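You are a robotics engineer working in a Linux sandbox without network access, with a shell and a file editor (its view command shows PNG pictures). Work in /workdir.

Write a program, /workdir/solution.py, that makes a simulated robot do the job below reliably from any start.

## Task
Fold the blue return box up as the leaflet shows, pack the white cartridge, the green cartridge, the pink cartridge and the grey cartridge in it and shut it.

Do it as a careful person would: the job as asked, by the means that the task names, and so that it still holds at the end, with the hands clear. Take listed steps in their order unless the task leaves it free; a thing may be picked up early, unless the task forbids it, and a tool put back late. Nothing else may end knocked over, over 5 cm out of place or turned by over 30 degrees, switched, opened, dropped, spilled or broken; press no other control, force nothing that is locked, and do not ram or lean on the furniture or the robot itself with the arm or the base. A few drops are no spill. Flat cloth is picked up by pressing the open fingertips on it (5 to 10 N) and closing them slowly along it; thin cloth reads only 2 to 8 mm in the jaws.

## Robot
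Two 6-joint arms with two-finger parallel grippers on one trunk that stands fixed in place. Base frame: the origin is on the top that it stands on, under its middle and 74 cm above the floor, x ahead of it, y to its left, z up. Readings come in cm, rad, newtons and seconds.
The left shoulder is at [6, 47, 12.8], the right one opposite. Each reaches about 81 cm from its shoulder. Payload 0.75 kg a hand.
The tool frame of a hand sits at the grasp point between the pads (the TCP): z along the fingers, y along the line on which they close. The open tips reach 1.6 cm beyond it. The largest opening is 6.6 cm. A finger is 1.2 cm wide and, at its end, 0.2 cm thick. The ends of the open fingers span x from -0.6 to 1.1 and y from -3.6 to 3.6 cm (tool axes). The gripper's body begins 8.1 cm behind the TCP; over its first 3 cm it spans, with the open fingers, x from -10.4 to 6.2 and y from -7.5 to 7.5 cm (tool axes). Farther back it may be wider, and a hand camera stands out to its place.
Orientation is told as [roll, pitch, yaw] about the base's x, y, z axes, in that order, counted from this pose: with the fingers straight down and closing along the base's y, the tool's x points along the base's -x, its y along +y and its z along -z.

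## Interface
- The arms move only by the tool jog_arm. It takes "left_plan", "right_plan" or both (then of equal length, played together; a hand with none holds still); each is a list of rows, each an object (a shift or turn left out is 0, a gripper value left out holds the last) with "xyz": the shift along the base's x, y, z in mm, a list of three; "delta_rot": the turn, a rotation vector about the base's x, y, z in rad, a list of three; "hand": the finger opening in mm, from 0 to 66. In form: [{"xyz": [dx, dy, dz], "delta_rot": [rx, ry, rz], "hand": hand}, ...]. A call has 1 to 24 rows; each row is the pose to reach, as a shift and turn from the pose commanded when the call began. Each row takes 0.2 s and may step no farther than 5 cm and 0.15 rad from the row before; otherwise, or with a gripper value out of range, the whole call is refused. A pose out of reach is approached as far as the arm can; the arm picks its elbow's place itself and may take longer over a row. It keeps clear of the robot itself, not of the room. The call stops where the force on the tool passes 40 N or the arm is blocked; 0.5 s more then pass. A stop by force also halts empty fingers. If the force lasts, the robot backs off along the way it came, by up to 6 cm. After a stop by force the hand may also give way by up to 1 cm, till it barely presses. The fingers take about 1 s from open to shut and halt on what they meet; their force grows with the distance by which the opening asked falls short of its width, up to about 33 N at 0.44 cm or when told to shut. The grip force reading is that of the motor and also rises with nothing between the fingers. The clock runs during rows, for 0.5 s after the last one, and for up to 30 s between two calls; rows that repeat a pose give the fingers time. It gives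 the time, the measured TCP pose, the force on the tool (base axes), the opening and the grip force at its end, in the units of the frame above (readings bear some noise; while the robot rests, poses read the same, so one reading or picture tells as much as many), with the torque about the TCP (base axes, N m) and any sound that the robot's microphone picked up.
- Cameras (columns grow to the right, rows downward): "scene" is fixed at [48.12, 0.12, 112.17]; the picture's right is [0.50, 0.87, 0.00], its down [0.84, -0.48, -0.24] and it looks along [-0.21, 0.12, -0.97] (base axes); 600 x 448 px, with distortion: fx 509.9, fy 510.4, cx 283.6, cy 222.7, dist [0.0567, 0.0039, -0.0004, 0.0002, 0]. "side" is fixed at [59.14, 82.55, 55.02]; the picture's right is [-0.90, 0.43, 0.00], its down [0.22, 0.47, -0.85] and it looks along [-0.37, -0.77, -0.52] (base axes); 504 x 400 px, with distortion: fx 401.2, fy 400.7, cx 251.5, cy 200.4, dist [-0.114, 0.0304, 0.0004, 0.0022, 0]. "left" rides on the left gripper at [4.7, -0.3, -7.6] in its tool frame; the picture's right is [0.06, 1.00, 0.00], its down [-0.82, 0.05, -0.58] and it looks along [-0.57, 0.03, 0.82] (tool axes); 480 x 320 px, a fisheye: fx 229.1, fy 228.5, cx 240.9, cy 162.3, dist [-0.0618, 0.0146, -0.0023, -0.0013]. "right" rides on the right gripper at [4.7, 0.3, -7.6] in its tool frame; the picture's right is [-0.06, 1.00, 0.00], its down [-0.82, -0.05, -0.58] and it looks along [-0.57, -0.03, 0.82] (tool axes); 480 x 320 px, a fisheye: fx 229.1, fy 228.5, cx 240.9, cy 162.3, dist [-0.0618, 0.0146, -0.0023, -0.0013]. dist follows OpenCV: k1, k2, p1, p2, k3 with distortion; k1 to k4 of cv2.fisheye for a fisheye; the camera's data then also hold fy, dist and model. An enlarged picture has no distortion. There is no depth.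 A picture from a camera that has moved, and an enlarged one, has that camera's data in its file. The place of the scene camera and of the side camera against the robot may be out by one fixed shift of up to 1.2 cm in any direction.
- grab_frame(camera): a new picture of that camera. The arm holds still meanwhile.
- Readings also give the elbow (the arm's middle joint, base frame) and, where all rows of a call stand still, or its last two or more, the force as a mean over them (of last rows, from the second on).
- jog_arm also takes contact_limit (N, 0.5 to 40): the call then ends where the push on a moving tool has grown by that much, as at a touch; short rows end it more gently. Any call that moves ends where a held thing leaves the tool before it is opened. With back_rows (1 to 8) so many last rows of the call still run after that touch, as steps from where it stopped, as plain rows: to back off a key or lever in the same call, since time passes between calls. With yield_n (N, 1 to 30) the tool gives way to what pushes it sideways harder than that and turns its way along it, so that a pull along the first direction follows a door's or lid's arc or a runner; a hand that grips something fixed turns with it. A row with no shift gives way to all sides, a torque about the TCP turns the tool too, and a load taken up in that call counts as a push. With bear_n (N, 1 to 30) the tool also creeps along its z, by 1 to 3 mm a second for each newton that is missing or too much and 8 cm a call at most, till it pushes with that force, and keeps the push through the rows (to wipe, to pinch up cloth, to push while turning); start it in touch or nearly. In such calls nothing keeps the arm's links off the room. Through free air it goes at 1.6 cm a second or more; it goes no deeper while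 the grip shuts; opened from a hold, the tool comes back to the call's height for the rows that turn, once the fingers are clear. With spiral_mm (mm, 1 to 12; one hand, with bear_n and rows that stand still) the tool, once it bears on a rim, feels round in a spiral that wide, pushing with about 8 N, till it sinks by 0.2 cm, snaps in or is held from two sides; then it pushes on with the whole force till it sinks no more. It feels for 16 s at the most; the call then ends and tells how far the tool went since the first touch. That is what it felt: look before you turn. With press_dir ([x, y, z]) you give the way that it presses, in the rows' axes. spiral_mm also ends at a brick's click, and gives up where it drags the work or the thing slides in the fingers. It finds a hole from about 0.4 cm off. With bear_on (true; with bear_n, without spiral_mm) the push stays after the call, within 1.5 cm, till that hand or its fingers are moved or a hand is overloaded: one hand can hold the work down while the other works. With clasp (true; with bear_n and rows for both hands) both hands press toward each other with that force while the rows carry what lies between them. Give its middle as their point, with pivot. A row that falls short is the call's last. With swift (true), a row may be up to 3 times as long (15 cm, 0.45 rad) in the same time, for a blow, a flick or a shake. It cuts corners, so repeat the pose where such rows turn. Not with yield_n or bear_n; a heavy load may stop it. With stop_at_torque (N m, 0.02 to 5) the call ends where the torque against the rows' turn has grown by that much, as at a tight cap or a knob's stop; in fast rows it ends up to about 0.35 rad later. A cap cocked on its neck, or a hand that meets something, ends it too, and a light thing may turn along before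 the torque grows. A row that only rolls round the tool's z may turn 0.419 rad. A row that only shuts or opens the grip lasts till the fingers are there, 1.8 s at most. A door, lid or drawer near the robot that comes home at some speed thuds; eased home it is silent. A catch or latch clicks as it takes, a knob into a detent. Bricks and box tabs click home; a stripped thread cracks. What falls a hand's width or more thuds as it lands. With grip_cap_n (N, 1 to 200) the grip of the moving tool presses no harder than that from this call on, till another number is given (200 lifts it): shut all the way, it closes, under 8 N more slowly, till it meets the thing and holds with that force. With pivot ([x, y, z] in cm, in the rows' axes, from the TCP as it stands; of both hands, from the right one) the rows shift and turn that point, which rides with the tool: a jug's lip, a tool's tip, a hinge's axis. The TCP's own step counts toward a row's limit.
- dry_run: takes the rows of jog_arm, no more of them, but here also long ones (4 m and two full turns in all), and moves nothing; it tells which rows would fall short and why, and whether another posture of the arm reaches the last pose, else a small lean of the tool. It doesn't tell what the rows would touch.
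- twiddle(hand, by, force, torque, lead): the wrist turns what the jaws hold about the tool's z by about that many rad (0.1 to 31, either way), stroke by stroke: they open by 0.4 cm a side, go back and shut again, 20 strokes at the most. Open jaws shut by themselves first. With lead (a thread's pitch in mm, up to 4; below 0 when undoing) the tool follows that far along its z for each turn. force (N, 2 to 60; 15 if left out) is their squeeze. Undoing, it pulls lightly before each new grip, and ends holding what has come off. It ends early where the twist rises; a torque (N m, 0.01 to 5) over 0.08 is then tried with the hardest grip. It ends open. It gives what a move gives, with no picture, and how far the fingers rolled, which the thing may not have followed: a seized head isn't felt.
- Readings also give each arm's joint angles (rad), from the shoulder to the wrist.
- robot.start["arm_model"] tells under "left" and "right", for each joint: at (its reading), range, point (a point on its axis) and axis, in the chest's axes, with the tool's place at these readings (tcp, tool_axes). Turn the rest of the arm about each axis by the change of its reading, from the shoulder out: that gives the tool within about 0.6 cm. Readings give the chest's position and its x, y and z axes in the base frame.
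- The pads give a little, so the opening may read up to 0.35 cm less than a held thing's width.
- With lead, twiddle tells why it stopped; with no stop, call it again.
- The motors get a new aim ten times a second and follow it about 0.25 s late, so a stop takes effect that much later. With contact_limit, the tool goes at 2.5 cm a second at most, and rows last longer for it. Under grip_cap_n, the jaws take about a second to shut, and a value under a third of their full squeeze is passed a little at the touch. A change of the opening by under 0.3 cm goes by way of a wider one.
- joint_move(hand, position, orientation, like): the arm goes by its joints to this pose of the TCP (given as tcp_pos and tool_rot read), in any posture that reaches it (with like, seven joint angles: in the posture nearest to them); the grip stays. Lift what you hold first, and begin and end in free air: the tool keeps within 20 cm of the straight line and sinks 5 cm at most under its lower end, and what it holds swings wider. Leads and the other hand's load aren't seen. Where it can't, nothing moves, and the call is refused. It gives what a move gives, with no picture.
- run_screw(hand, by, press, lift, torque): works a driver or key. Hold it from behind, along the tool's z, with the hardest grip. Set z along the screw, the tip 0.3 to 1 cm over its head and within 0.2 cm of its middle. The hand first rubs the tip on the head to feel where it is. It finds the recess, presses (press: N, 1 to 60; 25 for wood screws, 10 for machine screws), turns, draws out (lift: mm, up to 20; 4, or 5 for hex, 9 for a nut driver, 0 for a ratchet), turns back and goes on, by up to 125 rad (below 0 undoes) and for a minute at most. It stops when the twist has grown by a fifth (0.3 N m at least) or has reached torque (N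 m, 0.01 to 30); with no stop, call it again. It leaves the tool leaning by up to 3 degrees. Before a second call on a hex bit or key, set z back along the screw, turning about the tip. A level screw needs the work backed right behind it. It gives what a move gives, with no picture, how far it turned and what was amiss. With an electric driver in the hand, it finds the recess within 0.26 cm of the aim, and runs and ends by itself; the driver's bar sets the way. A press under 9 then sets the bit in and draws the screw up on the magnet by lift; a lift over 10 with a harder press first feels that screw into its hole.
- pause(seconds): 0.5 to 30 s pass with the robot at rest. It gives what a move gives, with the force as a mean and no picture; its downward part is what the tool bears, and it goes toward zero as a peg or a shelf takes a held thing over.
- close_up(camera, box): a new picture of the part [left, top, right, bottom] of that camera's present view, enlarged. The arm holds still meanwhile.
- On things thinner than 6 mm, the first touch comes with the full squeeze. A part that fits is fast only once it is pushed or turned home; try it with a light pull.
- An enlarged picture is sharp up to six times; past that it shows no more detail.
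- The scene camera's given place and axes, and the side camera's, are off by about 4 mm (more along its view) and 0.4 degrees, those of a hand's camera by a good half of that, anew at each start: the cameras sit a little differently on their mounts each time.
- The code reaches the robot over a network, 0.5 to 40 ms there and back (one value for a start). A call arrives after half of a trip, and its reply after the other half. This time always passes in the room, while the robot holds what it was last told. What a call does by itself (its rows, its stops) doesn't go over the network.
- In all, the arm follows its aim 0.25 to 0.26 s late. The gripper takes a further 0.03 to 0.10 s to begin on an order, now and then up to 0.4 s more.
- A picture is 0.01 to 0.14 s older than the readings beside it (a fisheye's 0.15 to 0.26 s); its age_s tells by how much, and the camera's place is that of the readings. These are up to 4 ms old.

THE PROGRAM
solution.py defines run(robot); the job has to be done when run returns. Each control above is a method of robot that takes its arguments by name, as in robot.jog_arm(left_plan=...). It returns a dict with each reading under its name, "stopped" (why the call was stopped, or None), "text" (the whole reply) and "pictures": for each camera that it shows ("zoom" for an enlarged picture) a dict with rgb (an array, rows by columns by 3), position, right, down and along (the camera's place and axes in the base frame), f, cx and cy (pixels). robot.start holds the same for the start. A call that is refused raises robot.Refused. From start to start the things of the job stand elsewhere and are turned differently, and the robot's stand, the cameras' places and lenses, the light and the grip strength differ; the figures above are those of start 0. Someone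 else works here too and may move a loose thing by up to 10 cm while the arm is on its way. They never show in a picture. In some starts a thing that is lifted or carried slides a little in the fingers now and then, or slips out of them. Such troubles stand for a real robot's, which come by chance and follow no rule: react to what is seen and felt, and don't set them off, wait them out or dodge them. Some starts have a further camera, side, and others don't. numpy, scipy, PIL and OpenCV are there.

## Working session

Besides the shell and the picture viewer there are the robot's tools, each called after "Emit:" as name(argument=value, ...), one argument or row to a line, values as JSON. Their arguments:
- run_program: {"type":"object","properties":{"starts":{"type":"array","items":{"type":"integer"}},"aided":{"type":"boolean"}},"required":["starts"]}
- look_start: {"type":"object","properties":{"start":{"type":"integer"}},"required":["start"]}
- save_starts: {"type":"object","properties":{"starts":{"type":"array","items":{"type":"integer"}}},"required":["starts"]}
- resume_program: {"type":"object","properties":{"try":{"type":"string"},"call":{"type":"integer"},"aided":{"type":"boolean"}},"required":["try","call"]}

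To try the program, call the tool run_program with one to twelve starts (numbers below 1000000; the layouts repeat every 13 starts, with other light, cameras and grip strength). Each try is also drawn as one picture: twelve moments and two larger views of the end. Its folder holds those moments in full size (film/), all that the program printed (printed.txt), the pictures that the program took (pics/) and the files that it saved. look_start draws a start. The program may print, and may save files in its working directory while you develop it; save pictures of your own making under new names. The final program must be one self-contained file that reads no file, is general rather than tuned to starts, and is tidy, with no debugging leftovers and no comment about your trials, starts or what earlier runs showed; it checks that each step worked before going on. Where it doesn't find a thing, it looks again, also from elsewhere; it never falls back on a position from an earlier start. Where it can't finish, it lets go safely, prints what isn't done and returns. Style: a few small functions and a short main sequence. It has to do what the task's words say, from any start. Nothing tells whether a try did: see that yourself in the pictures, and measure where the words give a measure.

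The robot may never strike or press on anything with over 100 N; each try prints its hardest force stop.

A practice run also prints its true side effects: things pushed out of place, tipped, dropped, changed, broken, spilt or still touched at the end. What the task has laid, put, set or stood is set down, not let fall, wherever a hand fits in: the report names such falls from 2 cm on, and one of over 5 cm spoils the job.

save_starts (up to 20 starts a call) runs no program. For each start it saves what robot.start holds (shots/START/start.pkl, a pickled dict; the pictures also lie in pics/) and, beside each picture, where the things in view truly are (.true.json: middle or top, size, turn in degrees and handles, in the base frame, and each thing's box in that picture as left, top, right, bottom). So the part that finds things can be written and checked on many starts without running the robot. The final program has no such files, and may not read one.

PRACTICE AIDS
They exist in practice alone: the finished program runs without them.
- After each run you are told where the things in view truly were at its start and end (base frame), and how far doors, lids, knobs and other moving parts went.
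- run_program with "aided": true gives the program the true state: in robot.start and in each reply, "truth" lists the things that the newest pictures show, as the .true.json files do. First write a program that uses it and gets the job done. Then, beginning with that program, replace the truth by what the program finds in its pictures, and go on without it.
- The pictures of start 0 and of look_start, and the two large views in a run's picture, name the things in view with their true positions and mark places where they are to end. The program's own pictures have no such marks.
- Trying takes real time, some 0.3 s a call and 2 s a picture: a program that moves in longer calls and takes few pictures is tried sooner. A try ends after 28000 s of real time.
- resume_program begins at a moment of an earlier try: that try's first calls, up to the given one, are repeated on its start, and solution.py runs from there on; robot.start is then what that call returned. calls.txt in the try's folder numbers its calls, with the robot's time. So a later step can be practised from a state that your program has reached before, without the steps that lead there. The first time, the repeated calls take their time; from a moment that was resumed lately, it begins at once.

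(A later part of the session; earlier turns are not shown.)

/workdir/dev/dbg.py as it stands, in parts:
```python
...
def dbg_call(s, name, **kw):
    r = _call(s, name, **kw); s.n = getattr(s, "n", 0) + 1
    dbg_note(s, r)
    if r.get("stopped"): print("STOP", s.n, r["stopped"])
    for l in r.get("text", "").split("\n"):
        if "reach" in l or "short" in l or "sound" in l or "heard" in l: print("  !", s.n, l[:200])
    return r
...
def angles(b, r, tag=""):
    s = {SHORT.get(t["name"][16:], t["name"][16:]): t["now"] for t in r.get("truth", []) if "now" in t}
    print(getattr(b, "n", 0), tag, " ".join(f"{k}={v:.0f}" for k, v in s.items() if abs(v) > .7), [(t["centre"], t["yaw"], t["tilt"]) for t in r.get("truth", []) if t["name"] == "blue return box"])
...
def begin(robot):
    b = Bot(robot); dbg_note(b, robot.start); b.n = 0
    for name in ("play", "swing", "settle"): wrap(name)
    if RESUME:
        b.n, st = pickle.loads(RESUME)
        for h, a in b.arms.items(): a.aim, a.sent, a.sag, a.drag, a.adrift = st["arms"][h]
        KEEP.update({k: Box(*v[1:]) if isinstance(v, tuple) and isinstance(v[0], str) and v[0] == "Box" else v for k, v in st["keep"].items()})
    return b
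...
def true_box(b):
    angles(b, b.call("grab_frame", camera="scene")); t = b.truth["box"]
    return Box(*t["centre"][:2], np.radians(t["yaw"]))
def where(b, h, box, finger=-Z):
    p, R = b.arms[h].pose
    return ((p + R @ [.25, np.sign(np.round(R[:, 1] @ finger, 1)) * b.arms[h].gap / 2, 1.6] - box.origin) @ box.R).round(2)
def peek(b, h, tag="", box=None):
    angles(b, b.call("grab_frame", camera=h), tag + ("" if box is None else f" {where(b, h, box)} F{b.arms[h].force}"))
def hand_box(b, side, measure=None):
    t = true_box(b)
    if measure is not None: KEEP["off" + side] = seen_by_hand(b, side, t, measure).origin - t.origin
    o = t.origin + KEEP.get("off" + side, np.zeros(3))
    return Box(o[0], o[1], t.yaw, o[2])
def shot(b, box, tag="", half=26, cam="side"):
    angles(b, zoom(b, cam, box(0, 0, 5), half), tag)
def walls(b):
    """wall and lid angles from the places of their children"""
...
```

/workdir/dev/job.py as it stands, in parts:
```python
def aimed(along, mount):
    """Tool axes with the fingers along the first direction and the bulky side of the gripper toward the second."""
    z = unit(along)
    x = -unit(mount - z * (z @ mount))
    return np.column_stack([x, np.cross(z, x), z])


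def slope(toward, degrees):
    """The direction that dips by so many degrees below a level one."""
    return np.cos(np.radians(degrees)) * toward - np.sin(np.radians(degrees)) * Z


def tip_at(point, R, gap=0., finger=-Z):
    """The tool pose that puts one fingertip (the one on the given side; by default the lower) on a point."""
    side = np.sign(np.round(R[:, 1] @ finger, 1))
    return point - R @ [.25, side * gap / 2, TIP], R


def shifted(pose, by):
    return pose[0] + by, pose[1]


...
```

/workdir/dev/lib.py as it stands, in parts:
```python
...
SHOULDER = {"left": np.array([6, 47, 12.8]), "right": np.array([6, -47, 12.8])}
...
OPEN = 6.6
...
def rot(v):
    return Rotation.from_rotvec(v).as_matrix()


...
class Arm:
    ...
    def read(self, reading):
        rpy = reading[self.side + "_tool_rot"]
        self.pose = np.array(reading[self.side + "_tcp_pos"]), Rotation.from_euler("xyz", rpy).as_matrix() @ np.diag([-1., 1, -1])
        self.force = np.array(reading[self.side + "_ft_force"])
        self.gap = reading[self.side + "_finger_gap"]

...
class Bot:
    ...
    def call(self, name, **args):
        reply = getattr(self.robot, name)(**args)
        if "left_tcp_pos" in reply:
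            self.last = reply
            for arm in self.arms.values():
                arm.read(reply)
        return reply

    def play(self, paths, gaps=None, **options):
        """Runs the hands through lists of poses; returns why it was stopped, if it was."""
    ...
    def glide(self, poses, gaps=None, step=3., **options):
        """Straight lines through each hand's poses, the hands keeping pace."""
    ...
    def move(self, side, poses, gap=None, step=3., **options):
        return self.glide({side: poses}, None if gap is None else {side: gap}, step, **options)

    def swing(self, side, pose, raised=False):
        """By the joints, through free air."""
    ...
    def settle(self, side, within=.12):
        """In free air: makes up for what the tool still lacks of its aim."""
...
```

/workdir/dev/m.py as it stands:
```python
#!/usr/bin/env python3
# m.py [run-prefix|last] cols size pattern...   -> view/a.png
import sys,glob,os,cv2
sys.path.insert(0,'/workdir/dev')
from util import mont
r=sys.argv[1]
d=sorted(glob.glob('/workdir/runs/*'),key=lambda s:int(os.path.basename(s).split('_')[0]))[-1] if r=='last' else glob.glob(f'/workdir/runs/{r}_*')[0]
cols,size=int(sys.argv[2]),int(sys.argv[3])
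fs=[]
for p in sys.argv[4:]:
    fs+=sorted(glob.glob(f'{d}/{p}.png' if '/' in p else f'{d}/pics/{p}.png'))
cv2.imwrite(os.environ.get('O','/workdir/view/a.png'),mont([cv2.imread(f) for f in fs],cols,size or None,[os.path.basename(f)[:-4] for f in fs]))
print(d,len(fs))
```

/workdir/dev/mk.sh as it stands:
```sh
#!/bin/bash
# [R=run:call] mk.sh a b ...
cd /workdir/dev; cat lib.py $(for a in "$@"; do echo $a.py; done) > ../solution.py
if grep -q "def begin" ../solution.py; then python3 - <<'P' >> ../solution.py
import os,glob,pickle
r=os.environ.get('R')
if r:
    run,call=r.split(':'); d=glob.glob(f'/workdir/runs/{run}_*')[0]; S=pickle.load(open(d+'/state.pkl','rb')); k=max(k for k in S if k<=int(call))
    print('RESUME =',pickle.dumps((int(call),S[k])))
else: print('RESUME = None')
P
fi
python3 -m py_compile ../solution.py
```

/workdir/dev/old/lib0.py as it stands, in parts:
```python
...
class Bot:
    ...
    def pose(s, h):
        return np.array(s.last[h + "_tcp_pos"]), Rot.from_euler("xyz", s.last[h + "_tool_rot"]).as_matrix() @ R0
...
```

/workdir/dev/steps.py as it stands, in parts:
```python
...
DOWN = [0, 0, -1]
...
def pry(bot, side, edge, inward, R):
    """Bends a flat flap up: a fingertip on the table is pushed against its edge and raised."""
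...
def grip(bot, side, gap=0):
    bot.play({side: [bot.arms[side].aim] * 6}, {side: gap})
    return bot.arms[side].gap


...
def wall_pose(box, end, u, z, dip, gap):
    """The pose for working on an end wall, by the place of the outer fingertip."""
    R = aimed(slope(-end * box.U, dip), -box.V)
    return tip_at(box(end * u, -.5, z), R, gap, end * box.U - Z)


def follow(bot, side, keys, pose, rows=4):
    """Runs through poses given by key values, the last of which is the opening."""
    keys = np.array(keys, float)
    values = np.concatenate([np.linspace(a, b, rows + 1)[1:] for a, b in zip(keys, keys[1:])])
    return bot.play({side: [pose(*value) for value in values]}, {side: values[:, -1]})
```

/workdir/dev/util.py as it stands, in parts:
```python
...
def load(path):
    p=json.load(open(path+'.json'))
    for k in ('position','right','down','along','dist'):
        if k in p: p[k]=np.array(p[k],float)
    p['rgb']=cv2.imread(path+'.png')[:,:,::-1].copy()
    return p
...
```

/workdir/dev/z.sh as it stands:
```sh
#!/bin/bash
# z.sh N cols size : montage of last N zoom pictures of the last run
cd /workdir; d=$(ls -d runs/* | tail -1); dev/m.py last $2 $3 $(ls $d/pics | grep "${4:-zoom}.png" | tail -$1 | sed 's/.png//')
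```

Emit:
resume_program(
  try="runs/048_start0",
  call=238,
  aided=true,
)

```text
start 0: the program ran to its end; ended at 290 s after 17 calls; force stops 0; side effects: filter box left front ear is still touched; filter box left back ear is still touched; picture: runs/050_start0/film.png
truly, at the start (base frame, cm): blue return box middle [26.3, -10.1, 0.2], turned 69.0 degrees; white cartridge middle [33.4, 44.7, 1.5], turned 168.0 degrees; blue return box inside top [26.0, -9.9, 0.3], turned 69.0 degrees; green cartridge middle [31.7, 38.2, 1.5], turned 162.0 degrees; pink cartridge middle [30.0, 31.8, 1.5], turned 168.0 degrees; grey cartridge middle [28.3, 25.3, 1.5], turned 162.0 degrees; blue return box left front ear middle [30.5, -26.1, 0.2], turned to -0.0 degrees (shut 90.0, open 0.0); small filter tray middle [30.8, 35.0, 0.6], turned 165.0 degrees; blue return box left inner wall middle [18.9, -29.6, 0.2], turned to 0.0 degrees (shut 90.0, open 0.0); blue return box left wall top middle [20.1, -26.4, 0.2], turned to 0.0 degrees (shut 90.0, open 0.0); blue return box left outer wall middle [21.3, -23.2, 0.2], turned to 0.0 degrees (shut 90.0, open 0.0); blue return box front wall middle [35.5, -13.6, 0.2], turned to 0.0 degrees (shut 90.0, open 0.0); blue return box left back ear middle [12.5, -19.2, 0.2], turned to 0.0 degrees (shut 90.0, open 0.0); blue return box right inner wall middle [33.8, 9.5, 0.2], turned to 0.0 degrees (shut 90.0, open 0.0)
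truly, at the end (base frame, cm): blue return box middle [32.3, 3.8, 0.2], turned 92.0 degrees; white cartridge middle [33.4, 44.7, 1.5], turned 168.0 degrees; blue return box inside top [31.9, 3.8, 0.3], turned 92.0 degrees; green cartridge middle [31.7, 38.3, 1.5], turned 162.0 degrees; pink cartridge middle [30.0, 31.8, 1.5], turned 168.0 degrees; grey cartridge middle [28.3, 25.3, 1.5], turned 162.0 degrees; blue return box right inner wall middle [32.0, 13.9, 3.6], turned to 109.2 degrees (shut 90.0, open 0.0); blue return box right outer wall middle [32.0, 14.6, 3.3], turned to 89.9 degrees (shut 90.0, open 0.0); blue return box right front ear middle [35.7, 14.4, 3.2], turned to 89.6 degrees (shut 90.0, open 0.0); blue return box right wall top middle [32.0, 14.3, 6.6], turned to 69.4 degrees (shut 90.0, open 0.0); blue return box left back ear middle [28.9, -7.2, 3.1], turned to 81.1 degrees (shut 90.0, open 0.0); blue return box left front ear middle [36.8, -8.2, 3.2], turned to 57.2 degrees (shut 90.0, open 0.0); blue return box left outer wall middle [32.7, -10.2, 0.2], turned to 0.6 degrees (shut 90.0, open 0.0); blue return box left lid wing middle [26.1, -8.4, 13.1], turned to -1.5 degrees (shut 90.0, open 0.0); blue return box left wall top middle [32.8, -13.7, 0.2], turned to -0.1 degrees (shut 90.0, open 0.0); blue return box front wall middle [39.0, 4.0, 3.3], turned to 88.8 degrees (shut 90.0, open 0.0)
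truly, parts that move: blue return box left front ear turns from 90 (shut) to 0 (open) degrees: -0 at the start, -0 to 57.5 on the way, 57.2 at the end; blue return box left inner wall turns from 90 (shut) to 0 (open) degrees: 0 at the start, 0 to 0 on the way, 0 at the end; blue return box left wall top turns from 90 (shut) to 0 (open) degrees: 0 at the start, -0.1 to 0 on the way, -0.1 at the end; blue return box left outer wall turns from 90 (shut) to 0 (open) degrees: 0 at the start, 0 to 0.6 on the way, 0.6 at the end; blue return box front wall turns from 90 (shut) to 0 (open) degrees: 0 at the start, 0 to 88.8 on the way, 88.8 at the end; blue return box left back ear turns from 90 (shut) to 0 (open) degrees: 0 at the start, 0 to 81.2 on the way, 81.1 at the end; blue return box right inner wall turns from 90 (shut) to 0 (open) degrees: 0 at the start, 0 to 110.5 on the way, 109.2 at the end; blue return box right outer wall turns from 90 (shut) to 0 (open) degrees: 90 at the start, 89.9 to 90.1 on the way, 89.9 at the end
240  i+=110 o+=90 fe+=90 t+=70 be-=81 fe-=58 left lid wing=-2 F=89 [([32.3, 3.8, 0.2], 92.0, 0)]
244 bear A[10.24 -0.72  2.22] F[ 0.8 -1.2 13.3] g0.83 22.6 i+=110 o+=90 fe+=90 t+=70 be-=81 fe-=58 left lid wing=-2 F=89 [([32.3, 3.8, 0.2], 92.0, 0)]
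t: 283.6
left_tcp_pos: [33.09, 14.4, 3.52]
left_tool_rot: [0.0, -0.012, 0.016]
left_ft_force: [0.8, -1.2, 13.3]
left_mean force: [2.0, -2.46, 14.01]
left_wrist_torque: [0.31, 0.35, -0.09]
left_finger_gap: 0.83
left_finger_force: 22.6
left_joint angles: [0.881, 0.368, 0.0, 1.733, -0.01, 1.033, 0.902]
246 g1.0 A[10.11 -0.69  2.23] F[ 0.6  0.  -0.4] g1.03 1.1 i+=109 o+=90 fe+=90 t+=69 be-=81 fe-=57 left lid wing=-2 F=89 [([32.3, 3.8, 0.2], 92.0, 0)]
248 g1.3 A[ 9.94 -0.66  2.23] F[-1.8  1.2  0.1] g1.36 0.1 i+=109 o+=90 fe+=90 t+=69 be-=81 fe-=57 left lid wing=-2 F=89 [([32.3, 3.8, 0.2], 92.0, 0)]
250 g1.8 A[ 9.72 -0.71  2.23] F[-2.4  2.7 -1.1] g1.88 0.0 o+=90 i+=109 fe+=90 t+=69 be-=81 fe-=57 left lid wing=-2 F=89 [([32.3, 3.8, 0.2], 92.0, 0)]
252 g2.5 A[ 9.37 -0.69  2.24] F[-0.6 -0.3 -0.1] g2.56 0.1 i+=109 o+=90 fe+=90 t+=69 be-=81 fe-=57 left lid wing=-2 F=89 [([32.3, 3.8, 0.2], 92.0, 0)]
256  i+=109 o+=90 fe+=90 t+=69 be-=81 fe-=57 left lid wing=-2 F=89 [([32.3, 3.8, 0.2], 92.0, 0)]
```

```bash
cd /workdir
python3 - <<'E'
s=open('dev/dbg.py').read()
s=s.replace('''or "heard" in l:''','''or "heard" in l or "click" in l or "thud" in l:''')
open('dev/dbg.py','w').write(s)
E
cat > dev/s2.py <<'E'
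def crease_ears(b, side, box, end):
    V = box.V; arm = b.arms[side]
    for wall, R in ((-1, aimed(-Z, -V)), (1, aimed(slope(V, 55), -V))):
        T = lambda u, v, z=3.3: tip_at(box(end * u, wall * v, z), R)
        b.move(side, [T(15.5, 1.5, 12), T(15.5, 1.5, 8)], gap=0); b.settle(side)
        b.move(side, [T(15.5, 1.5), T(10.5, 2.4), T(8.3, 3.3), T(7, 4.4), T(6.7, 5.)], step=1); peek(b, side, "ear", box)
        b.move(side, [T(6.7, 3.5), T(6.7, 2.5, 9), T(6.7, 2.5, 12)], step=1.5); walls(b)
def raise_end(b, side, end):
    box = hand_box(b, side); U, V = end * box.U, box.V; arm = b.arms[side]
    R = aimed(slope(-U, 33), -V); W = lambda *a: wall_pose(box, end, *a)
    b.swing(side, tip_at(box(end * 25, 0, 12), R, OPEN))
    b.move(side, [tip_at(box(end * 25, 0, 3), R, OPEN)], gap=OPEN); b.settle(side)
    box = hand_box(b, side, ["inner-", "outer-"] if end < 0 else None)
    pry(b, side, box(end * 24.05, 0, 0), -U, R); peek(b, side, "pried", box)
    b.move(side, [shifted(arm.aim, 6 * U + .5 * Z)], step=1)
    box = hand_box(b, side)
    b.move(side, [W(26, 3, 36, 6.6)], gap=6.6); b.move(side, [W(25.5, 1.1, 36, 6.6)]); b.settle(side)
    arc = lambda a: (10.8 + 8.2 * np.cos(np.radians(a)), .15 + 8.2 * np.sin(np.radians(a)), 36, 6.6)
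    follow(b, side, [(25.5, 1.1, 36, 6.6), (22, .9, 36, 6.6), arc(5), arc(30), arc(55), arc(75), arc(92)], W); walls(b)
    follow(b, side, [arc(92), arc(65), (20, 4, 36, 6.6), (24, 5, 36, 6.6)], W); walls(b)
def roll_end(b, side, end):
    box = hand_box(b, side); arm = b.arms[side]
    W = lambda *a: wall_pose(box, end, *a)
    def look(tag):
        r = b.call("grab_frame", camera="scene")
        angles(b, r, f"{tag} A{where(b, side, box, -end * box.U)} F{arm.force} g{arm.gap}")
    b.move(side, [W(26, 3.6, 35, 1)], gap=1); b.settle(side)
    follow(b, side, [(26, 3.6, 35, 1), (20, 3.7, 35, 1.2), (17.9, 3.8, 35, 4.3), (14, 3.9, 35, 5.5), (11.5, 3.7, 35, 5.5)], W); look("35")
    last = (11.5, 3.7, 35, 5.5)
    for k in ((11.4, 3.7, 55, 4.6), (11.9, 4.5, 75, 4.2), (12., 4.3, 85, 3.9), (12, 3.5, 90, 3.6), (11.8, 2.5, 90, 3), (11.5, 2, 90, 2.3), (11.2, 2, 90, 1.4)):
        follow(b, side, [last, k], W, 4); last = k; look(str(k))
        if arm.pose[0][2] - arm.aim[0][2] > 1.3: break
    else:
        grip(b, side); look("shut")
    walls(b)
E
cat > dev/e39.py <<'E'
def run(robot):
    b = bot = begin(robot); arm = b.arms[L]; right = b.arms[Rt]
    grip(b, L)
    b.move(Rt, [shifted(right.aim, 4 * Z), shifted(right.aim, 8 * Z - 8 * Y)]); walls(b)
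    box = true_box(b); p, R = arm.aim; Q = rot(Z * (np.pi / 2 - box.yaw))
    b.glide({L: [(np.array([28, 3, .2]) + Q @ (p - box.origin), Q @ R)]}, step=1)
    b.play({L: [arm.aim] * 5}, bear_n=7, press_dir=DOWN, bear_on=True); box = walls(b)
    b.swing(Rt, tip_at(box(-17, -2, 14), aimed(-Z, -box.V))); b.move(Rt, [tip_at(box(-17, -2, 9), aimed(-Z, -box.V))], gap=0); b.settle(Rt)
    box = hand_box(b, Rt, ["inner-", "outer-"]); shot(b, box, cam="scene")
    crease_ears(b, Rt, box, -1); shot(b, box, cam="scene")
    raise_end(b, Rt, -1); shot(b, box, cam="scene")
    roll_end(b, Rt, -1); shot(b, box, cam="scene")
E
R=050:252 dev/mk.sh model job steps dbg s2 e39
```

```text
(no output)
```

Emit:
resume_program(
  try="runs/050_start0",
  call=252,
  aided=true,
)

```text
start 0: the program ran to its end; ended at 373 s after 86 calls; force stops 0; side effects: filter box right side is still touched; filter box right inner is still touched; filter box left side is still touched; filter box left inner is still touched; picture: runs/051_start0/film.png
truly, at the start (base frame, cm): blue return box middle [26.3, -10.1, 0.2], turned 69.0 degrees; white cartridge middle [33.4, 44.7, 1.5], turned 168.0 degrees; blue return box inside top [26.0, -9.9, 0.3], turned 69.0 degrees; green cartridge middle [31.7, 38.2, 1.5], turned 162.0 degrees; pink cartridge middle [30.0, 31.8, 1.5], turned 168.0 degrees; grey cartridge middle [28.3, 25.3, 1.5], turned 162.0 degrees; blue return box left front ear middle [30.5, -26.1, 0.2], turned to -0.0 degrees (shut 90.0, open 0.0); small filter tray middle [30.8, 35.0, 0.6], turned 165.0 degrees; blue return box left inner wall middle [18.9, -29.6, 0.2], turned to 0.0 degrees (shut 90.0, open 0.0); blue return box left wall top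 middle [20.1, -26.4, 0.2], turned to 0.0 degrees (shut 90.0, open 0.0); blue return box left outer wall middle [21.3, -23.2, 0.2], turned to 0.0 degrees (shut 90.0, open 0.0); blue return box front wall middle [35.5, -13.6, 0.2], turned to 0.0 degrees (shut 90.0, open 0.0); blue return box left back ear middle [12.5, -19.2, 0.2], turned to 0.0 degrees (shut 90.0, open 0.0); blue return box right inner wall middle [33.8, 9.5, 0.2], turned to 0.0 degrees (shut 90.0, open 0.0)
truly, at the end (base frame, cm): blue return box middle [28.5, 2.9, 0.3], turned 91.0 degrees; white cartridge middle [33.4, 44.7, 1.5], turned 168.0 degrees; blue return box inside top [28.1, 2.9, 0.5], turned 91.0 degrees; green cartridge middle [31.7, 38.3, 1.5], turned 162.0 degrees; pink cartridge middle [30.0, 31.8, 1.5], turned 168.0 degrees; grey cartridge middle [28.3, 25.3, 1.5], turned 162.0 degrees; blue return box right inner wall middle [28.3, 13.2, 3.5], turned to 104.0 degrees (shut 90.0, open 0.0); blue return box right outer wall middle [28.3, 13.8, 3.3], turned to 90.0 degrees (shut 90.0, open 0.0); blue return box left front ear middle [32.7, -7.4, 3.8], turned to 89.8 degrees (shut 90.0, open 0.0); blue return box left inner wall middle [28.7, -7.2, 3.9], turned to 111.5 degrees (shut 90.0, open 0.0); blue return box left outer wall middle [28.7, -7.8, 3.7], turned to 90.2 degrees (shut 90.0, open 0.0); blue return box right front ear middle [32.3, 13.6, 3.5], turned to 89.6 degrees (shut 90.0, open 0.0); blue return box right wall top middle [28.3, 13.5, 6.5], turned to 76.3 degrees (shut 90.0, open 0.0); blue return box left wall top middle [28.7, -7.4, 6.9], turned to 68.5 degrees (shut 90.0, open 0.0); blue return box right back ear middle [24.3, 13.4, 3.5], turned to 89.6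 degrees (shut 90.0, open 0.0); blue return box front wall middle [35.5, 3.1, 3.4], turned to 84.2 degrees (shut 90.0, open 0.0)
truly, parts that move: blue return box left front ear turns from 90 (shut) to 0 (open) degrees: -0 at the start, -0 to 172 on the way, 89.8 at the end; blue return box left inner wall turns from 90 (shut) to 0 (open) degrees: 0 at the start, 0 to 111.5 on the way, 111.5 at the end; blue return box left wall top turns from 90 (shut) to 0 (open) degrees: 0 at the start, -0.1 to 85.1 on the way, 68.5 at the end; blue return box left outer wall turns from 90 (shut) to 0 (open) degrees: 0 at the start, -0.1 to 91.8 on the way, 90.2 at the end; blue return box front wall turns from 90 (shut) to 0 (open) degrees: 0 at the start, 0 to 89.1 on the way, 84.2 at the end; blue return box left back ear turns from 90 (shut) to 0 (open) degrees: 0 at the start, 0 to 126.8 on the way, 89.8 at the end; blue return box right inner wall turns from 90 (shut) to 0 (open) degrees: 0 at the start, 0 to 110.5 on the way, 104 at the end; blue return box right outer wall turns from 90 (shut) to 0 (open) degrees: 90 at the start, 89.8 to 90.4 on the way, 90 at the end
, 0.2], 90.0, 0)]
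  look right [-1.22 -0.3  -0.44] [-0.81  1.14  3.44] 81
298 pried [-20.59  -0.66   5.68] F[ -0.3 -10.4   0.5] i+=105 o+=90 fe+=90 t+=75 i-=45 be+=90 t-=10 F=84 be-=71 [([28.9, 4.2, 0.2], 90.0, 0)]
300  i+=106 o+=90 fe+=90 t+=74 be+=90 i-=18 F=84 right lid wing=1 B=88 [([28.2, 3.1, 0.2], 90.0, 0)]
307 WALLS i+=105 o+=90 i-=20 fe+=90@127 t+=76 t-=5 be+=90@129 o-=92 fe-=105@124 be-=104@123 [28.4, 3.0, 0.4] 91.0 2
310 WALLS i+=105 o+=90 fe+=90@127 t+=75 be+=90@129 i-=18 o-=39 F=84@84 B=84@84 [28.4, 3.0, 0.2] 91.0 0
311  i+=105 o+=90 fe+=90 t+=75 be+=90 i-=18 o-=39 F=84 B=84 [([28.4, 3.0, 0.2], 91.0, 0)]
312  i+=105 o+=90 fe+=90 t+=75 be+=90 i-=18 o-=39 F=84 B=84 [([28.4, 3.0, 0.2], 91.0, 0)]
319 35 A[-8.65 -0.61  8.17] F[ -7.2 -11.9   5.6] g5.44 o+=90 i+=106 t-=31 fe+=90 t+=75 o-=92 i-=40 fe-=107 be+=90 be-=106 [([28.4, 2.9, 0.2], 91.0, 0)]
321 (11.4, 3.7, 55, 4.6) A[-7.6  -0.49  6.36] F[-8.3 -8.3  2.6] g4.63 o+=90 i+=106 t-=57 fe+=90 i-=45 t+=75 o-=90 fe-=90 be+=90 be-=90 [([28.4, 2.9, 0.2], 91.0, 0)]
323 (11.9, 4.5, 75, 4.2) A[-7.76 -0.23  5.44] F[ -8.9 -10.9   0.3] g4.24 o+=90 i+=106 t-=70 i-=44 fe+=90 t+=75 o-=87 fe-=90 be+=90 be-=89 [([28.4, 2.9, 0.2], 91.0, 0)]
325 (12.0, 4.3, 85, 3.9) A[-7.94 -0.31  4.5 ] F[ -8.1 -10.8   2.3] g3.96 o+=90 i+=105 t-=81 i-=46 fe+=90 t+=75 fe-=89 o-=87 be+=90 be-=89 [([28.4, 2.9, 0.2], 91.0, 0)]
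327 (12, 3.5, 90, 3.6) A[-8.27 -0.34  3.36] F[ -5.7 -10.6   2. ] g3.63 o+=90 i+=105 t-=85 i-=57 fe-=89 fe+=90 o-=88 t+=75 be+=90 be-=89 [([28.4, 2.9, 0.2], 91.0, 0)]
329 (11.8, 2.5, 90, 3) A[-8.67 -0.35  2.38] F[0.9 4.6 6.6] g3.06 o+=90 i+=105 i-=69 fe-=89 o-=89 fe+=90 t-=85 t+=75 be+=90 be-=89 [([28.4, 2.9, 0.2], 91.0, 0)]
331 (11.5, 2, 90, 2.3) A[-9.29 -0.36  1.83] F[1.3 3.2 4.3] g2.44 o+=90 i+=105 fe-=89 i-=78 o-=89 fe+=90 t+=75 t-=85 be+=90 be-=89 [([28.4, 2.9, 0.2], 91.0, 0)]
STOP 332 stopped in row 4 (right hand): the held thing left the tool; the commanded pose is now the measured one
333 (11.2, 2, 90, 1.4) A[-9.96 -0.44  1.62] F[ 0.5  1.2 -0.7] g1.72 o+=90 i+=105 fe-=90 i-=101 o-=89 fe+=90 t+=75 t-=71 be+=90 be-=90 [([28.5, 2.9, 0.2], 91.0, 0)]
335 shut A[-10.56  -0.56   1.98] F[ 8.5 12.8 -2.6] g0.82 i+=104 o+=90 fe-=90 i-=112 o-=90 fe+=90 t+=76 t-=68 be+=90 be-=90 [([28.5, 2.9, 0.3], 91.0, 1)]
337 WALLS i+=104 o+=90 fe-=90@126 i-=112 o-=90 fe+=90@128 t+=76 t-=68 be+=90@128 be-=90@126 [28.5, 2.9, 0.3] 91.0 1
338  i+=104 o+=90 fe-=90 i-=112 o-=90 fe+=90 t+=76 be+=90 be-=90 F=84 [([28.5, 2.9, 0.3], 91.0, 1)]
```

```bash
cd /workdir; head -22 runs/051_start0/printed.txt | cut -c1-200; dev/z.sh 4 2 560
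```

```text
256 WALLS i+=109 o+=90 fe+=90@133 t+=71 left lid wing=-1@89 F=89@91 right lid wing=1@91 be-=71@132 B=90@89 fe-=56@130 [32.3, 3.8, 0.2] 92.0 0
257  i+=109 o+=90 fe+=90 t+=71 left lid wing=-1 F=89 right lid wing=1 be-=71 B=90 fe-=56 [([32.3, 3.8, 0.2], 92.0, 0)]
261 WALLS i+=109 o+=90 fe+=90@134 t+=71 left lid wing=-1@90 fe-=56@126 F=89@89 right lid wing=1@91 B=90@91 [28.6, 2.9, 0.2] 90.0 0
265  i+=109 o+=90 fe+=90 t+=71 fe-=56 left lid wing=-1 be-=71 [([28.6, 2.9, 0.2], 90.0, 0)]
  look right [-0.11  0.94  1.86] [-2.58 -0.17 -0.99] 61
268  i+=109 o+=90 fe+=90 t+=71 fe-=56 left lid wing=-1 be-=71 [([28.6, 2.9, 0.2], 90.0, 0)]
271 ear [-6.85 -4.7   2.83] F[-13.3 -16.2   1.1] i+=109 o+=90 fe-=172 fe+=90 t+=71 F=84 be-=71 right lid wing=1 [([28.9, 2.9, 0.2], 92.0, 0)]
274 WALLS i+=109 o+=90 fe+=90@128 t+=72 fe-=90@126 left lid wing=-1@90 be-=71@132 F=84@84 lid=-0@90 right lid wing=1@90 [28.9, 2.9, 0.2] 92.0 0
279 ear [-8.28  4.32  2.84] F[  3.1 -12.6   2.7] i+=108 o+=90 be-=127 t+=72 fe-=131 B=90 F=84 [([28.2, 3.3, 0.2], 88.0, 0)]
282 WALLS i+=107 o+=90 t+=73 left lid wing=-1@88 be-=71@131 fe-=90@129 lid=-0@89 B=89@89 F=84@84 fe+=90@127 [28.4, 3.2, 0.2] 90.0 0
283  i+=107 o+=90 fe+=90 t+=73 left lid wing=-1 be-=71 fe-=90 B=89 [([28.4, 3.2, 0.2], 90.0, 0)]
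284  i+=107 o+=90 fe+=90 t+=73 left lid wing=-1 be-=71 fe-=90 B=89 [([28.4, 3.2, 0.2], 90.0, 0)]
291  i+=107 o+=90 fe+=90 t+=73 F=84 right lid wing=1 B=89 [([28.4, 3.1, 0.2], 90.0, 0)]
  look right [-1.22 -0.3  -0.44] [-0.81  1.14  3.44] 81
298 pried [-20.59  -0.66   5.68] F[ -0.3 -10.4   0.5] i+=105 o+=90 fe+=90 t+=75 i-=45 be+=90 t-=10 F=84 be-=71 [([28.9, 4.2, 0.2], 90.0, 0)]
300  i+=106 o+=90 fe+=90 t+=74 be+=90 i-=18 F=84 right lid wing=1 B=88 [([28.2, 3.1, 0.2], 90.0, 0)]
307 WALLS i+=105 o+=90 i-=20 fe+=90@127 t+=76 t-=5 be+=90@129 o-=92 fe-=105@124 be-=104@123 [28.4, 3.0, 0.4] 91.0 2
310 WALLS i+=105 o+=90 fe+=90@127 t+=75 be+=90@129 i-=18 o-=39 F=84@84 B=84@84 [28.4, 3.0, 0.2] 91.0 0
311  i+=105 o+=90 fe+=90 t+=75 be+=90 i-=18 o-=39 F=84 B=84 [([28.4, 3.0, 0.2], 91.0, 0)]
312  i+=105 o+=90 fe+=90 t+=75 be+=90 i-=18 o-=39 F=84 B=84 [([28.4, 3.0, 0.2], 91.0, 0)]
319 35 A[-8.65 -0.61  8.17] F[ -7.2 -11.9   5.6] g5.44 o+=90 i+=106 t-=31 fe+=90 t+=75 o-=92 i-=40 fe-=107 be+=90 be-=106 [([28.4, 2.9, 0.2], 91.0, 0)]
321 (11.4, 3.7, 55, 4.6) A[-7.6  -0.49  6.36] F[-8.3 -8.3  2.6] g4.63 o+=90 i+=106 t-=57 fe+=90 i-=45 t+=75 o-=90 fe-=90 be+=90 be-=90 [([28.4, 2.9, 0.2], 91.0, 0)]
/workdir/runs/051_start0 4
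```

View /workdir/view/a.png

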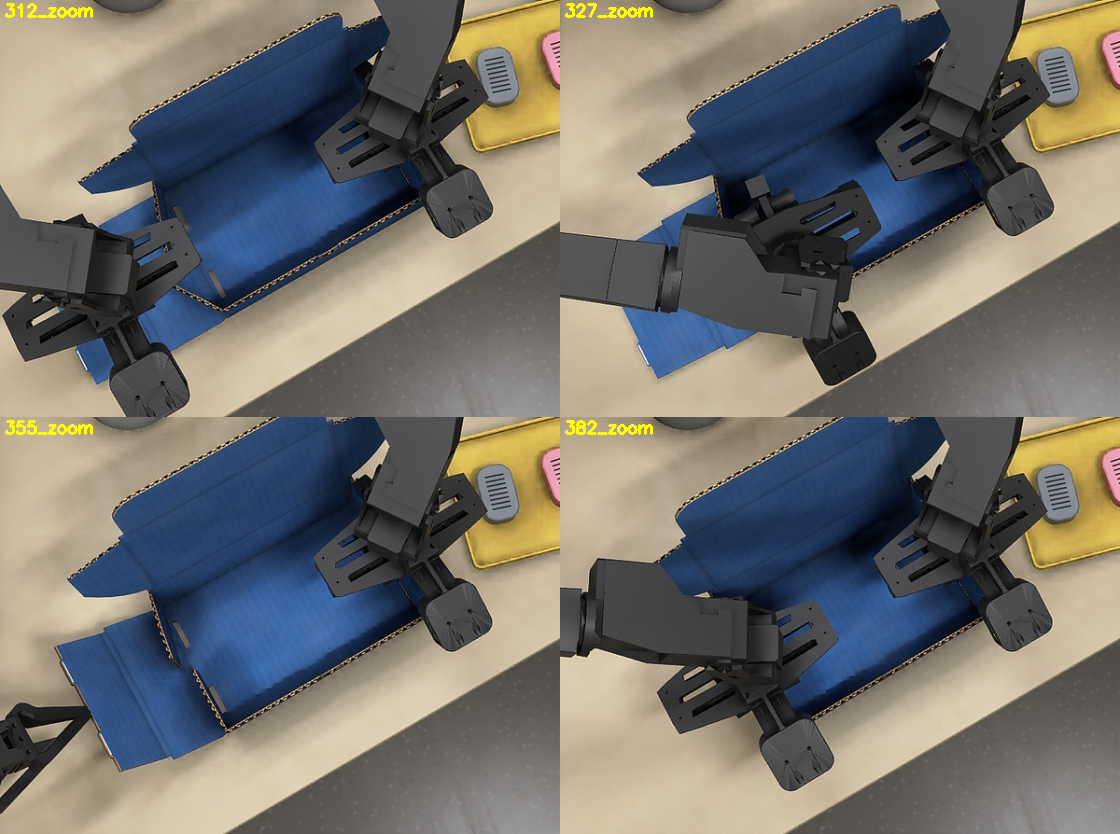

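```bash
cd /workdir
python3 - <<'E'
import json,glob,re
for d in sorted(glob.glob('shots/*'),key=lambda s:int(s.split('/')[1])):
    f=glob.glob(d+'/pics/*scene*.true.json')[0]; T=json.load(open(f))
    T=T if isinstance(T,list) else T.get('things',T)
    print(d[6:], [(t['name'][:5],[round(x) for x in t['centre'][:2]],round(t['yaw'])) for t in T if 'cartr' in t['name'] or 'tray' in t['name'] or t['name']=='blue return box'], [t['name'] for t in T if not re.search('cartr|tray|blue return',t['name'])])
print([t for t in T if 'cartr' in t['name']][0])
E
cat dev/ik.py dev/k4.py
```

```text
0 [('blue ', [26, -10], 69), ('white', [33, 45], 168), ('green', [32, 38], 162), ('pink ', [30, 32], 168), ('grey ', [28, 25], 162), ('small', [31, 35], 165)] []
1 [('blue ', [24, -6], 91), ('white', [13, 25], -71), ('green', [19, 27], -77), ('pink ', [26, 29], -71), ('grey ', [32, 30], -77), ('small', [22, 28], -74)] []
2 [('blue ', [23, -7], 80), ('white', [34, 45], -175), ('green', [34, 38], 179), ('pink ', [34, 31], -175), ('grey ', [35, 24], 179), ('small', [34, 35], -178)] []
3 [('blue ', [26, -6], 63), ('white', [30, 45], -153), ('green', [32, 39], -159), ('pink ', [35, 33], -153), ('grey ', [38, 27], -159), ('small', [34, 36], -156)] []
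4 [('blue ', [24, -2], 71), ('white', [18, 35], -85), ('green', [24, 35], -91), ('pink ', [31, 35], -85), ('grey ', [38, 36], -91), ('small', [28, 35], -88)] []
5 [('blue ', [24, -4], 99), ('white', [30, 26], 16), ('green', [28, 32], 10), ('pink ', [27, 39], 16), ('grey ', [25, 45], 10), ('small', [28, 36], 13)] []
6 [('blue ', [27, -2], 98), ('white', [37, 40], 115), ('green', [31, 38], 109), ('pink ', [24, 35], 115), ('grey ', [18, 33], 109), ('small', [28, 37], 112)] []
7 [('blue ', [26, -8], 114), ('white', [30, 45], 151), ('green', [27, 40], 145), ('pink ', [23, 34], 151), ('grey ', [20, 28], 145), ('small', [25, 37], 148)] []
8 [('blue ', [26, -9], 93), ('white', [3, 22], -58), ('green', [9, 25], -64), ('pink ', [15, 28], -58), ('grey ', [21, 32], -64), ('small', [12, 26], -61)] []
9 [('blue ', [26, -6], 64), ('white', [30, 46], 166), ('green', [28, 40], 160), ('pink ', [27, 34], 166), ('grey ', [25, 27], 160), ('small', [28, 37], 163)] []
10 [('blue ', [28, -6], 124), ('white', [22, 26], -39), ('green', [26, 31], -45), ('pink ', [31, 36], -39), ('grey ', [35, 41], -45), ('small', [29, 34], -42)] []
11 [('blue ', [25, -9], 115), ('white', [13, 33], -82), ('green', [20, 34], -88), ('pink ', [26, 34], -82), ('grey ', [33, 35], -88), ('small', [23, 34], -85)] []
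12 [('blue ', [24, -3], 84), ('white', [25, 32], 99), ('green', [19, 32], 93), ('pink ', [12, 31], 99), ('grey ', [5, 30], 93)] []
{'name': 'white cartridge', 'centre': [25.3, 32.2, 1.5], 'size': [5.5, 3.5, 2.1], 'yaw': 99.0, 'tilt': 0, 'foot_top_z': [0.4, 2.5], 'box': [360, 156, 385, 182]}
exec(open('/workdir/dev/lib.py').read())
np.set_printoptions(precision=2, suppress=True, linewidth=200)
LIM=np.array([[-3.054,3.054],[-1.815,1.2217],[.035,3.107],[-3.054,3.054],[-1.8326,2.199],[-3.054,3.054]])
def ik(side,p,R,flip=False):
    """joint angles as the robot reads them (6)"""
    (az,lift,bend),_=heavy_joints(side,p,R)
    s=1 if side=='right' else -1
    el=lift+bend-np.pi          # forearm elevation
    out=np.array([np.cos(az),np.sin(az),0]); n=np.cross(Z,out)
    f=np.cos(el)*out+np.sin(el)*Z; dn=np.cross(n,f)   # dn: below the forearm
    z=R[:,2]
    q5=np.arccos(np.clip(z@f,-1,1)); q4=np.arctan2(z@n,z@dn)
    if flip: q5=-q5; q4=q4-np.pi*np.sign(q4)
    Q=rot(f*q4); n2=Q@n; x0=rot(n2*q5)@Q@dn
    q6=np.arctan2(np.cross(x0,R[:,0])@z,x0@R[:,0])
    return np.array([s*az,np.pi/2-lift-.1974,np.pi-bend+.1974,s*q4,q5,s*q6])
def far(side,p,R): return np.linalg.norm(p-WRIST*R[:,2]-SHOULDER[side])
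def track(side,path,flip):
    qs=[ik(side,*path[0],flip)]
    for P in path[1:]:
        c=[ik(side,*P,f) for f in (False,True)]
        for q in c: q[[3,5]]+=2*np.pi*np.round((qs[-1]-q)[[3,5]]/2/np.pi)
        qs.append(min(c,key=lambda q:np.abs(q-qs[-1]).sum()))
    return np.array(qs)
def report(side,path,tag=''):
    d=[far(side,*P) for P in path]
    s=f'{tag} reach {min(d):.0f}..{max(d):.0f}'
    for flip in (False,True):
        q=track(side,path,flip); bad=((q<LIM[:,0]+.1)|(q>LIM[:,1]-.1)).any(0)
        s+=f" | {'BAD'+str(np.nonzero(bad)[0]) if bad.any() else 'ok'} q4 {q[:,3].min():.1f}..{q[:,3].max():.1f} q5 {q[:,4].min():.2f}..{q[:,4].max():.2f} q6 {q[:,5].min():.1f}..{q[:,5].max():.1f}"
    print(s)
def box(x,y,yaw):
    a=np.radians(yaw); U=np.array([np.cos(a),np.sin(a),0]); V=np.cross(Z,U); c=np.array([x,y,0.])
    return (lambda u,v,z:c+u*U+v*V+z*Z),U,V
if __name__=='__main__':
    P=lambda rpy:Rotation.from_euler('xyz',rpy).as_matrix()@np.diag([-1.,1,-1])
    print(ik('left',np.array([21.03,-1.19,2.23]),P([-0.002,-0.403,-1.546])),[1.218,0.44,1.726,0.225,0.604,-0.49])
    print(ik('right',np.array([34.69,-21.96,13.87]),P([-0.675,0.012,-3.054])),[0.401,-0.021,2.058,0.773,1.009,3.056])
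    print(ik('right',np.array([39.57,-46.96,20.44]),P([0,0.012,0.003])),[0.0,-0.066,1.73,0.0,1.492,-0.003])
    print(ik('left',np.array([32.72,41.5,31.62]),P([0.002,0.007,0.0])),[0.204,-0.243,1.536,0.0,1.857,0.204])
exec(open('/workdir/dev/k2.py').read().split("def ear_grip")[0]); exec(open('/workdir/dev/steps.py').read())
B=Box(27,.6,np.radians(89))
for bend in (0,25):
    path=[on_ear(B,-1,1,t,bend*(t-62)/30,21) for t in range(62,95,3)]
    path=[backed(path[0],6)]+path
    report('right',path,f'bend {bend} low {min(map(low,path)):.1f}')
W=lambda *a: wall_pose(B,1,*a)
report('left',[W(*k) for k in [(25,3.5,35,5.5),(11.5,3.7,35,5.5),(11.4,3.7,55,4.6),(11.3,3.3,75,3.2),(11.2,2.5,90,2.2)]])
```

```bash
cd /workdir; cat > dev/s3.py <<'E'
def leaning(point, along):
    """The pose for a cartridge with its length along this direction; the gripper leans toward that end."""
    return np.array(point, float), aimed(slope(-along, 72), along)
def pack(b, name, u, v):
    arm = b.arms[L]; box = hand_box(b, L)
    t = b.truth[name + " cartridge"]; c = np.array(t["centre"]); a = np.radians(t["yaw"]); along = np.array([np.cos(a), np.sin(a), 0])
    along *= np.sign(along @ (c - SHOULDER[L] + 15 * X))
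    G = leaning(c + .6 * along + .9 * Z, along)
    b.move(L, [shifted(G, 12 * Z), shifted(G, 4 * Z)], gap=5.4); b.settle(L)
    b.move(L, [G], step=1); print(name, grip(b, L))
    P = leaning(box(u, v - .6, 2.3), -box.V)
    b.move(L, [shifted(G, 3 * Z), shifted(G, 10 * Z), shifted(P, 10 * Z), shifted(P, 3 * Z)]); b.settle(L)
    b.move(L, [shifted(P, .3 * Z)], step=1); b.play({L: [arm.aim] * 5}, bear_n=2, press_dir=DOWN)
    grip(b, L, 4.3); b.move(L, [shifted(arm.aim, 11 * Z)], step=2)
E
cat > dev/e40.py <<'E'
def run(robot):
    b = bot = begin(robot); arm = b.arms[L]; right = b.arms[Rt]
    grip(b, Rt, 3); b.move(Rt, [shifted(right.aim, 10 * Z), shifted(right.aim, 12 * Z - 20 * Y)]); box = walls(b)
    p, R = arm.aim; Q = rot(Z * (np.pi / 2 - box.yaw))
    b.glide({L: [(np.array([26, 4, .2]) + Q @ (p - box.origin), Q @ R)]}, step=1)
    grip(b, L, 3); b.move(L, [shifted(arm.aim, 10 * Z), shifted(arm.aim, 15 * Z + 10 * X + 30 * Y)]); box = walls(b); shot(b, box, cam="scene")
    for name, u, v in (("grey", -1.7, 3), ("pink", 4.7, 3), ("green", -4.7, -2.4), ("white", 1.7, -2.4)):
        pack(b, name, u, v)
    b.move(L, [shifted(arm.aim, 5 * Z + 25 * Y)]); box = walls(b); shot(b, box, cam="scene"); shot(b, box)
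    for n, t in b.truth.items():
        if "cartr" in n: print(n, (np.array(t["centre"]) - box.origin) @ box.R, t["yaw"], t["tilt"])
E
R=051:335 dev/mk.sh model job steps dbg s3 e40
```

```text
(no output)
```

Emit:
resume_program(
  try="runs/051_start0",
  call=335,
  aided=true,
)

```text
start 0: the program ran to its end; ended at 486 s after 78 calls; force stops 0; side effects: none; picture: runs/052_start0/film.png
truly, at the start (base frame, cm): blue return box middle [26.3, -10.1, 0.2], turned 69.0 degrees; white cartridge middle [33.4, 44.7, 1.5], turned 168.0 degrees; blue return box inside top [26.0, -9.9, 0.3], turned 69.0 degrees; green cartridge middle [31.7, 38.2, 1.5], turned 162.0 degrees; pink cartridge middle [30.0, 31.8, 1.5], turned 168.0 degrees; grey cartridge middle [28.3, 25.3, 1.5], turned 162.0 degrees; blue return box left front ear middle [30.5, -26.1, 0.2], turned to -0.0 degrees (shut 90.0, open 0.0); small filter tray middle [30.8, 35.0, 0.6], turned 165.0 degrees; blue return box left inner wall middle [18.9, -29.6, 0.2], turned to 0.0 degrees (shut 90.0, open 0.0); blue return box left wall top middle [20.1, -26.4, 0.2], turned to 0.0 degrees (shut 90.0, open 0.0); blue return box left outer wall middle [21.3, -23.2, 0.2], turned to 0.0 degrees (shut 90.0, open 0.0); blue return box front wall middle [35.5, -13.6, 0.2], turned to 0.0 degrees (shut 90.0, open 0.0); blue return box left back ear middle [12.5, -19.2, 0.2], turned to 0.0 degrees (shut 90.0, open 0.0); blue return box right inner wall middle [33.8, 9.5, 0.2], turned to 0.0 degrees (shut 90.0, open 0.0)
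truly, at the end (base frame, cm): blue return box middle [26.4, 3.8, 0.2], turned 89.0 degrees; white cartridge middle [29.1, 5.4, 1.4], turned 179.0 degrees; blue return box inside top [26.0, 3.8, 0.3], turned 89.0 degrees; green cartridge middle [29.0, -0.9, 1.4], turned 179.0 degrees; pink cartridge middle [23.7, 8.5, 1.4], turned 179.0 degrees; grey cartridge middle [23.9, 2.0, 1.4], turned -180.0 degrees; blue return box right lid wing middle [18.5, 15.9, 13.0], turned to 1.1 degrees (shut 90.0, open 0.0); small filter tray middle [30.8, 35.0, 0.6], turned 165.0 degrees; blue return box right wall top middle [26.5, 14.3, 6.5], turned to 76.9 degrees (shut 90.0, open 0.0); blue return box left wall top middle [26.3, -11.5, 5.0], turned to 48.2 degrees (shut 90.0, open 0.0); blue return box left inner wall middle [26.3, -8.7, 6.7], turned to 59.5 degrees (shut 90.0, open 0.0); blue return box right front ear middle [30.5, 14.2, 3.5], turned to 89.6 degrees (shut 90.0, open 0.0); blue return box right outer wall middle [26.5, 14.6, 3.3], turned to 89.7 degrees (shut 90.0, open 0.0); blue return box right inner wall middle [26.5, 13.9, 3.5], turned to 102.3 degrees (shut 90.0, open 0.0); blue return box left lid wing middle [18.2, -8.2, 13.0], turned to -1.3 degrees (shut 90.0, open 0.0); blue return box left outer wall middle [26.3, -9.3, 2.4], turned to 45.1 degrees (shut 90.0, open 0.0)
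truly, parts that move: blue return box left front ear turns from 90 (shut) to 0 (open) degrees: -0 at the start, -0 to 172 on the way, 88.7 at the end; blue return box left inner wall turns from 90 (shut) to 0 (open) degrees: 0 at the start, 0 to 111.5 on the way, 59.5 at the end; blue return box left wall top turns from 90 (shut) to 0 (open) degrees: 0 at the start, -0.1 to 85.1 on the way, 48.2 at the end; blue return box left outer wall turns from 90 (shut) to 0 (open) degrees: 0 at the start, -0.1 to 91.8 on the way, 45.1 at the end; blue return box front wall turns from 90 (shut) to 0 (open) degrees: 0 at the start, 0 to 89.1 on the way, 84 at the end; blue return box left back ear turns from 90 (shut) to 0 (open) degrees: 0 at the start, 0 to 126.8 on the way, 80.8 at the end; blue return box right inner wall turns from 90 (shut) to 0 (open) degrees: 0 at the start, 0 to 109.4 on the way, 102.3 at the end; blue return box right outer wall turns from 90 (shut) to 0 (open) degrees: 89.9 at the start, 89.7 to 90.4 on the way, 89.7 at the end
339 WALLS i+=104 o+=90 fe+=90@127 t+=76 F=84@84 B=84@86 right lid wing=1@84 lid=-0@84 t-=48 i-=60 [28.4, 2.8, 0.3] 91.0 1
344 WALLS i-=59 left lid wing=-1@84 o-=50 fe-=89@127 be-=82@129 t+=77 fe+=90@129 lid=-0@84 F=84@84 [26.4, 3.8, 0.2] 89.0 0
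345  t-=48 i-=59 left lid wing=-1 o-=50 fe-=89 be-=82 t+=77 fe+=90 [([26.4, 3.8, 0.2], 89.0, 0)]
346  t-=48 i-=59 left lid wing=-1 o-=50 fe-=89 be-=82 t+=77 fe+=90 [([26.4, 3.8, 0.2], 89.0, 0)]
grey 3.37
362  B=84 i-=59 left lid wing=-1 be-=82 F=84 fe-=89 t+=77 t-=48 [([26.4, 3.8, 0.2], 89.0, 0)]
pink 3.31
376  t+=77 right lid wing=1 i+=102 be+=90 B=84 o+=90 fe+=90 F=84 [([26.4, 3.8, 0.2], 89.0, 0)]
green 3.38
393  i-=60 fe-=89 F=84 left lid wing=-1 be-=81 t-=48 o-=45 B=84 [([26.4, 3.8, 0.2], 89.0, 0)]
white 3.38
410 WALLS right lid wing=1@84 t+=77 t-=48 i-=60 fe+=90@129 o+=90 i+=102 be+=90@127 left lid wing=-1@84 [26.4, 3.8, 0.2] 89.0 0
411  right lid wing=1 t+=77 t-=48 i-=60 fe+=90 o+=90 i+=102 be+=90 left lid wing=-1 [([26.4, 3.8, 0.2], 89.0, 0)]
413  right lid wing=1 t+=77 t-=48 i-=60 fe+=90 o+=90 i+=102 left lid wing=-1 o-=45 [([26.4, 3.8, 0.2], 89.0, 0)]
white cartridge [ 1.65 -2.67  1.4 ] 179.0 0
green cartridge [-4.65 -2.68  1.4 ] 179.0 0
pink cartridge [4.65 2.78 1.4 ] 179.0 0
grey cartridge [-1.84  2.47  1.4 ] -180.0 0
```

```bash
cd /workdir; dev/z.sh 3 2 560
```

```text
/workdir/runs/052_start0 3
```

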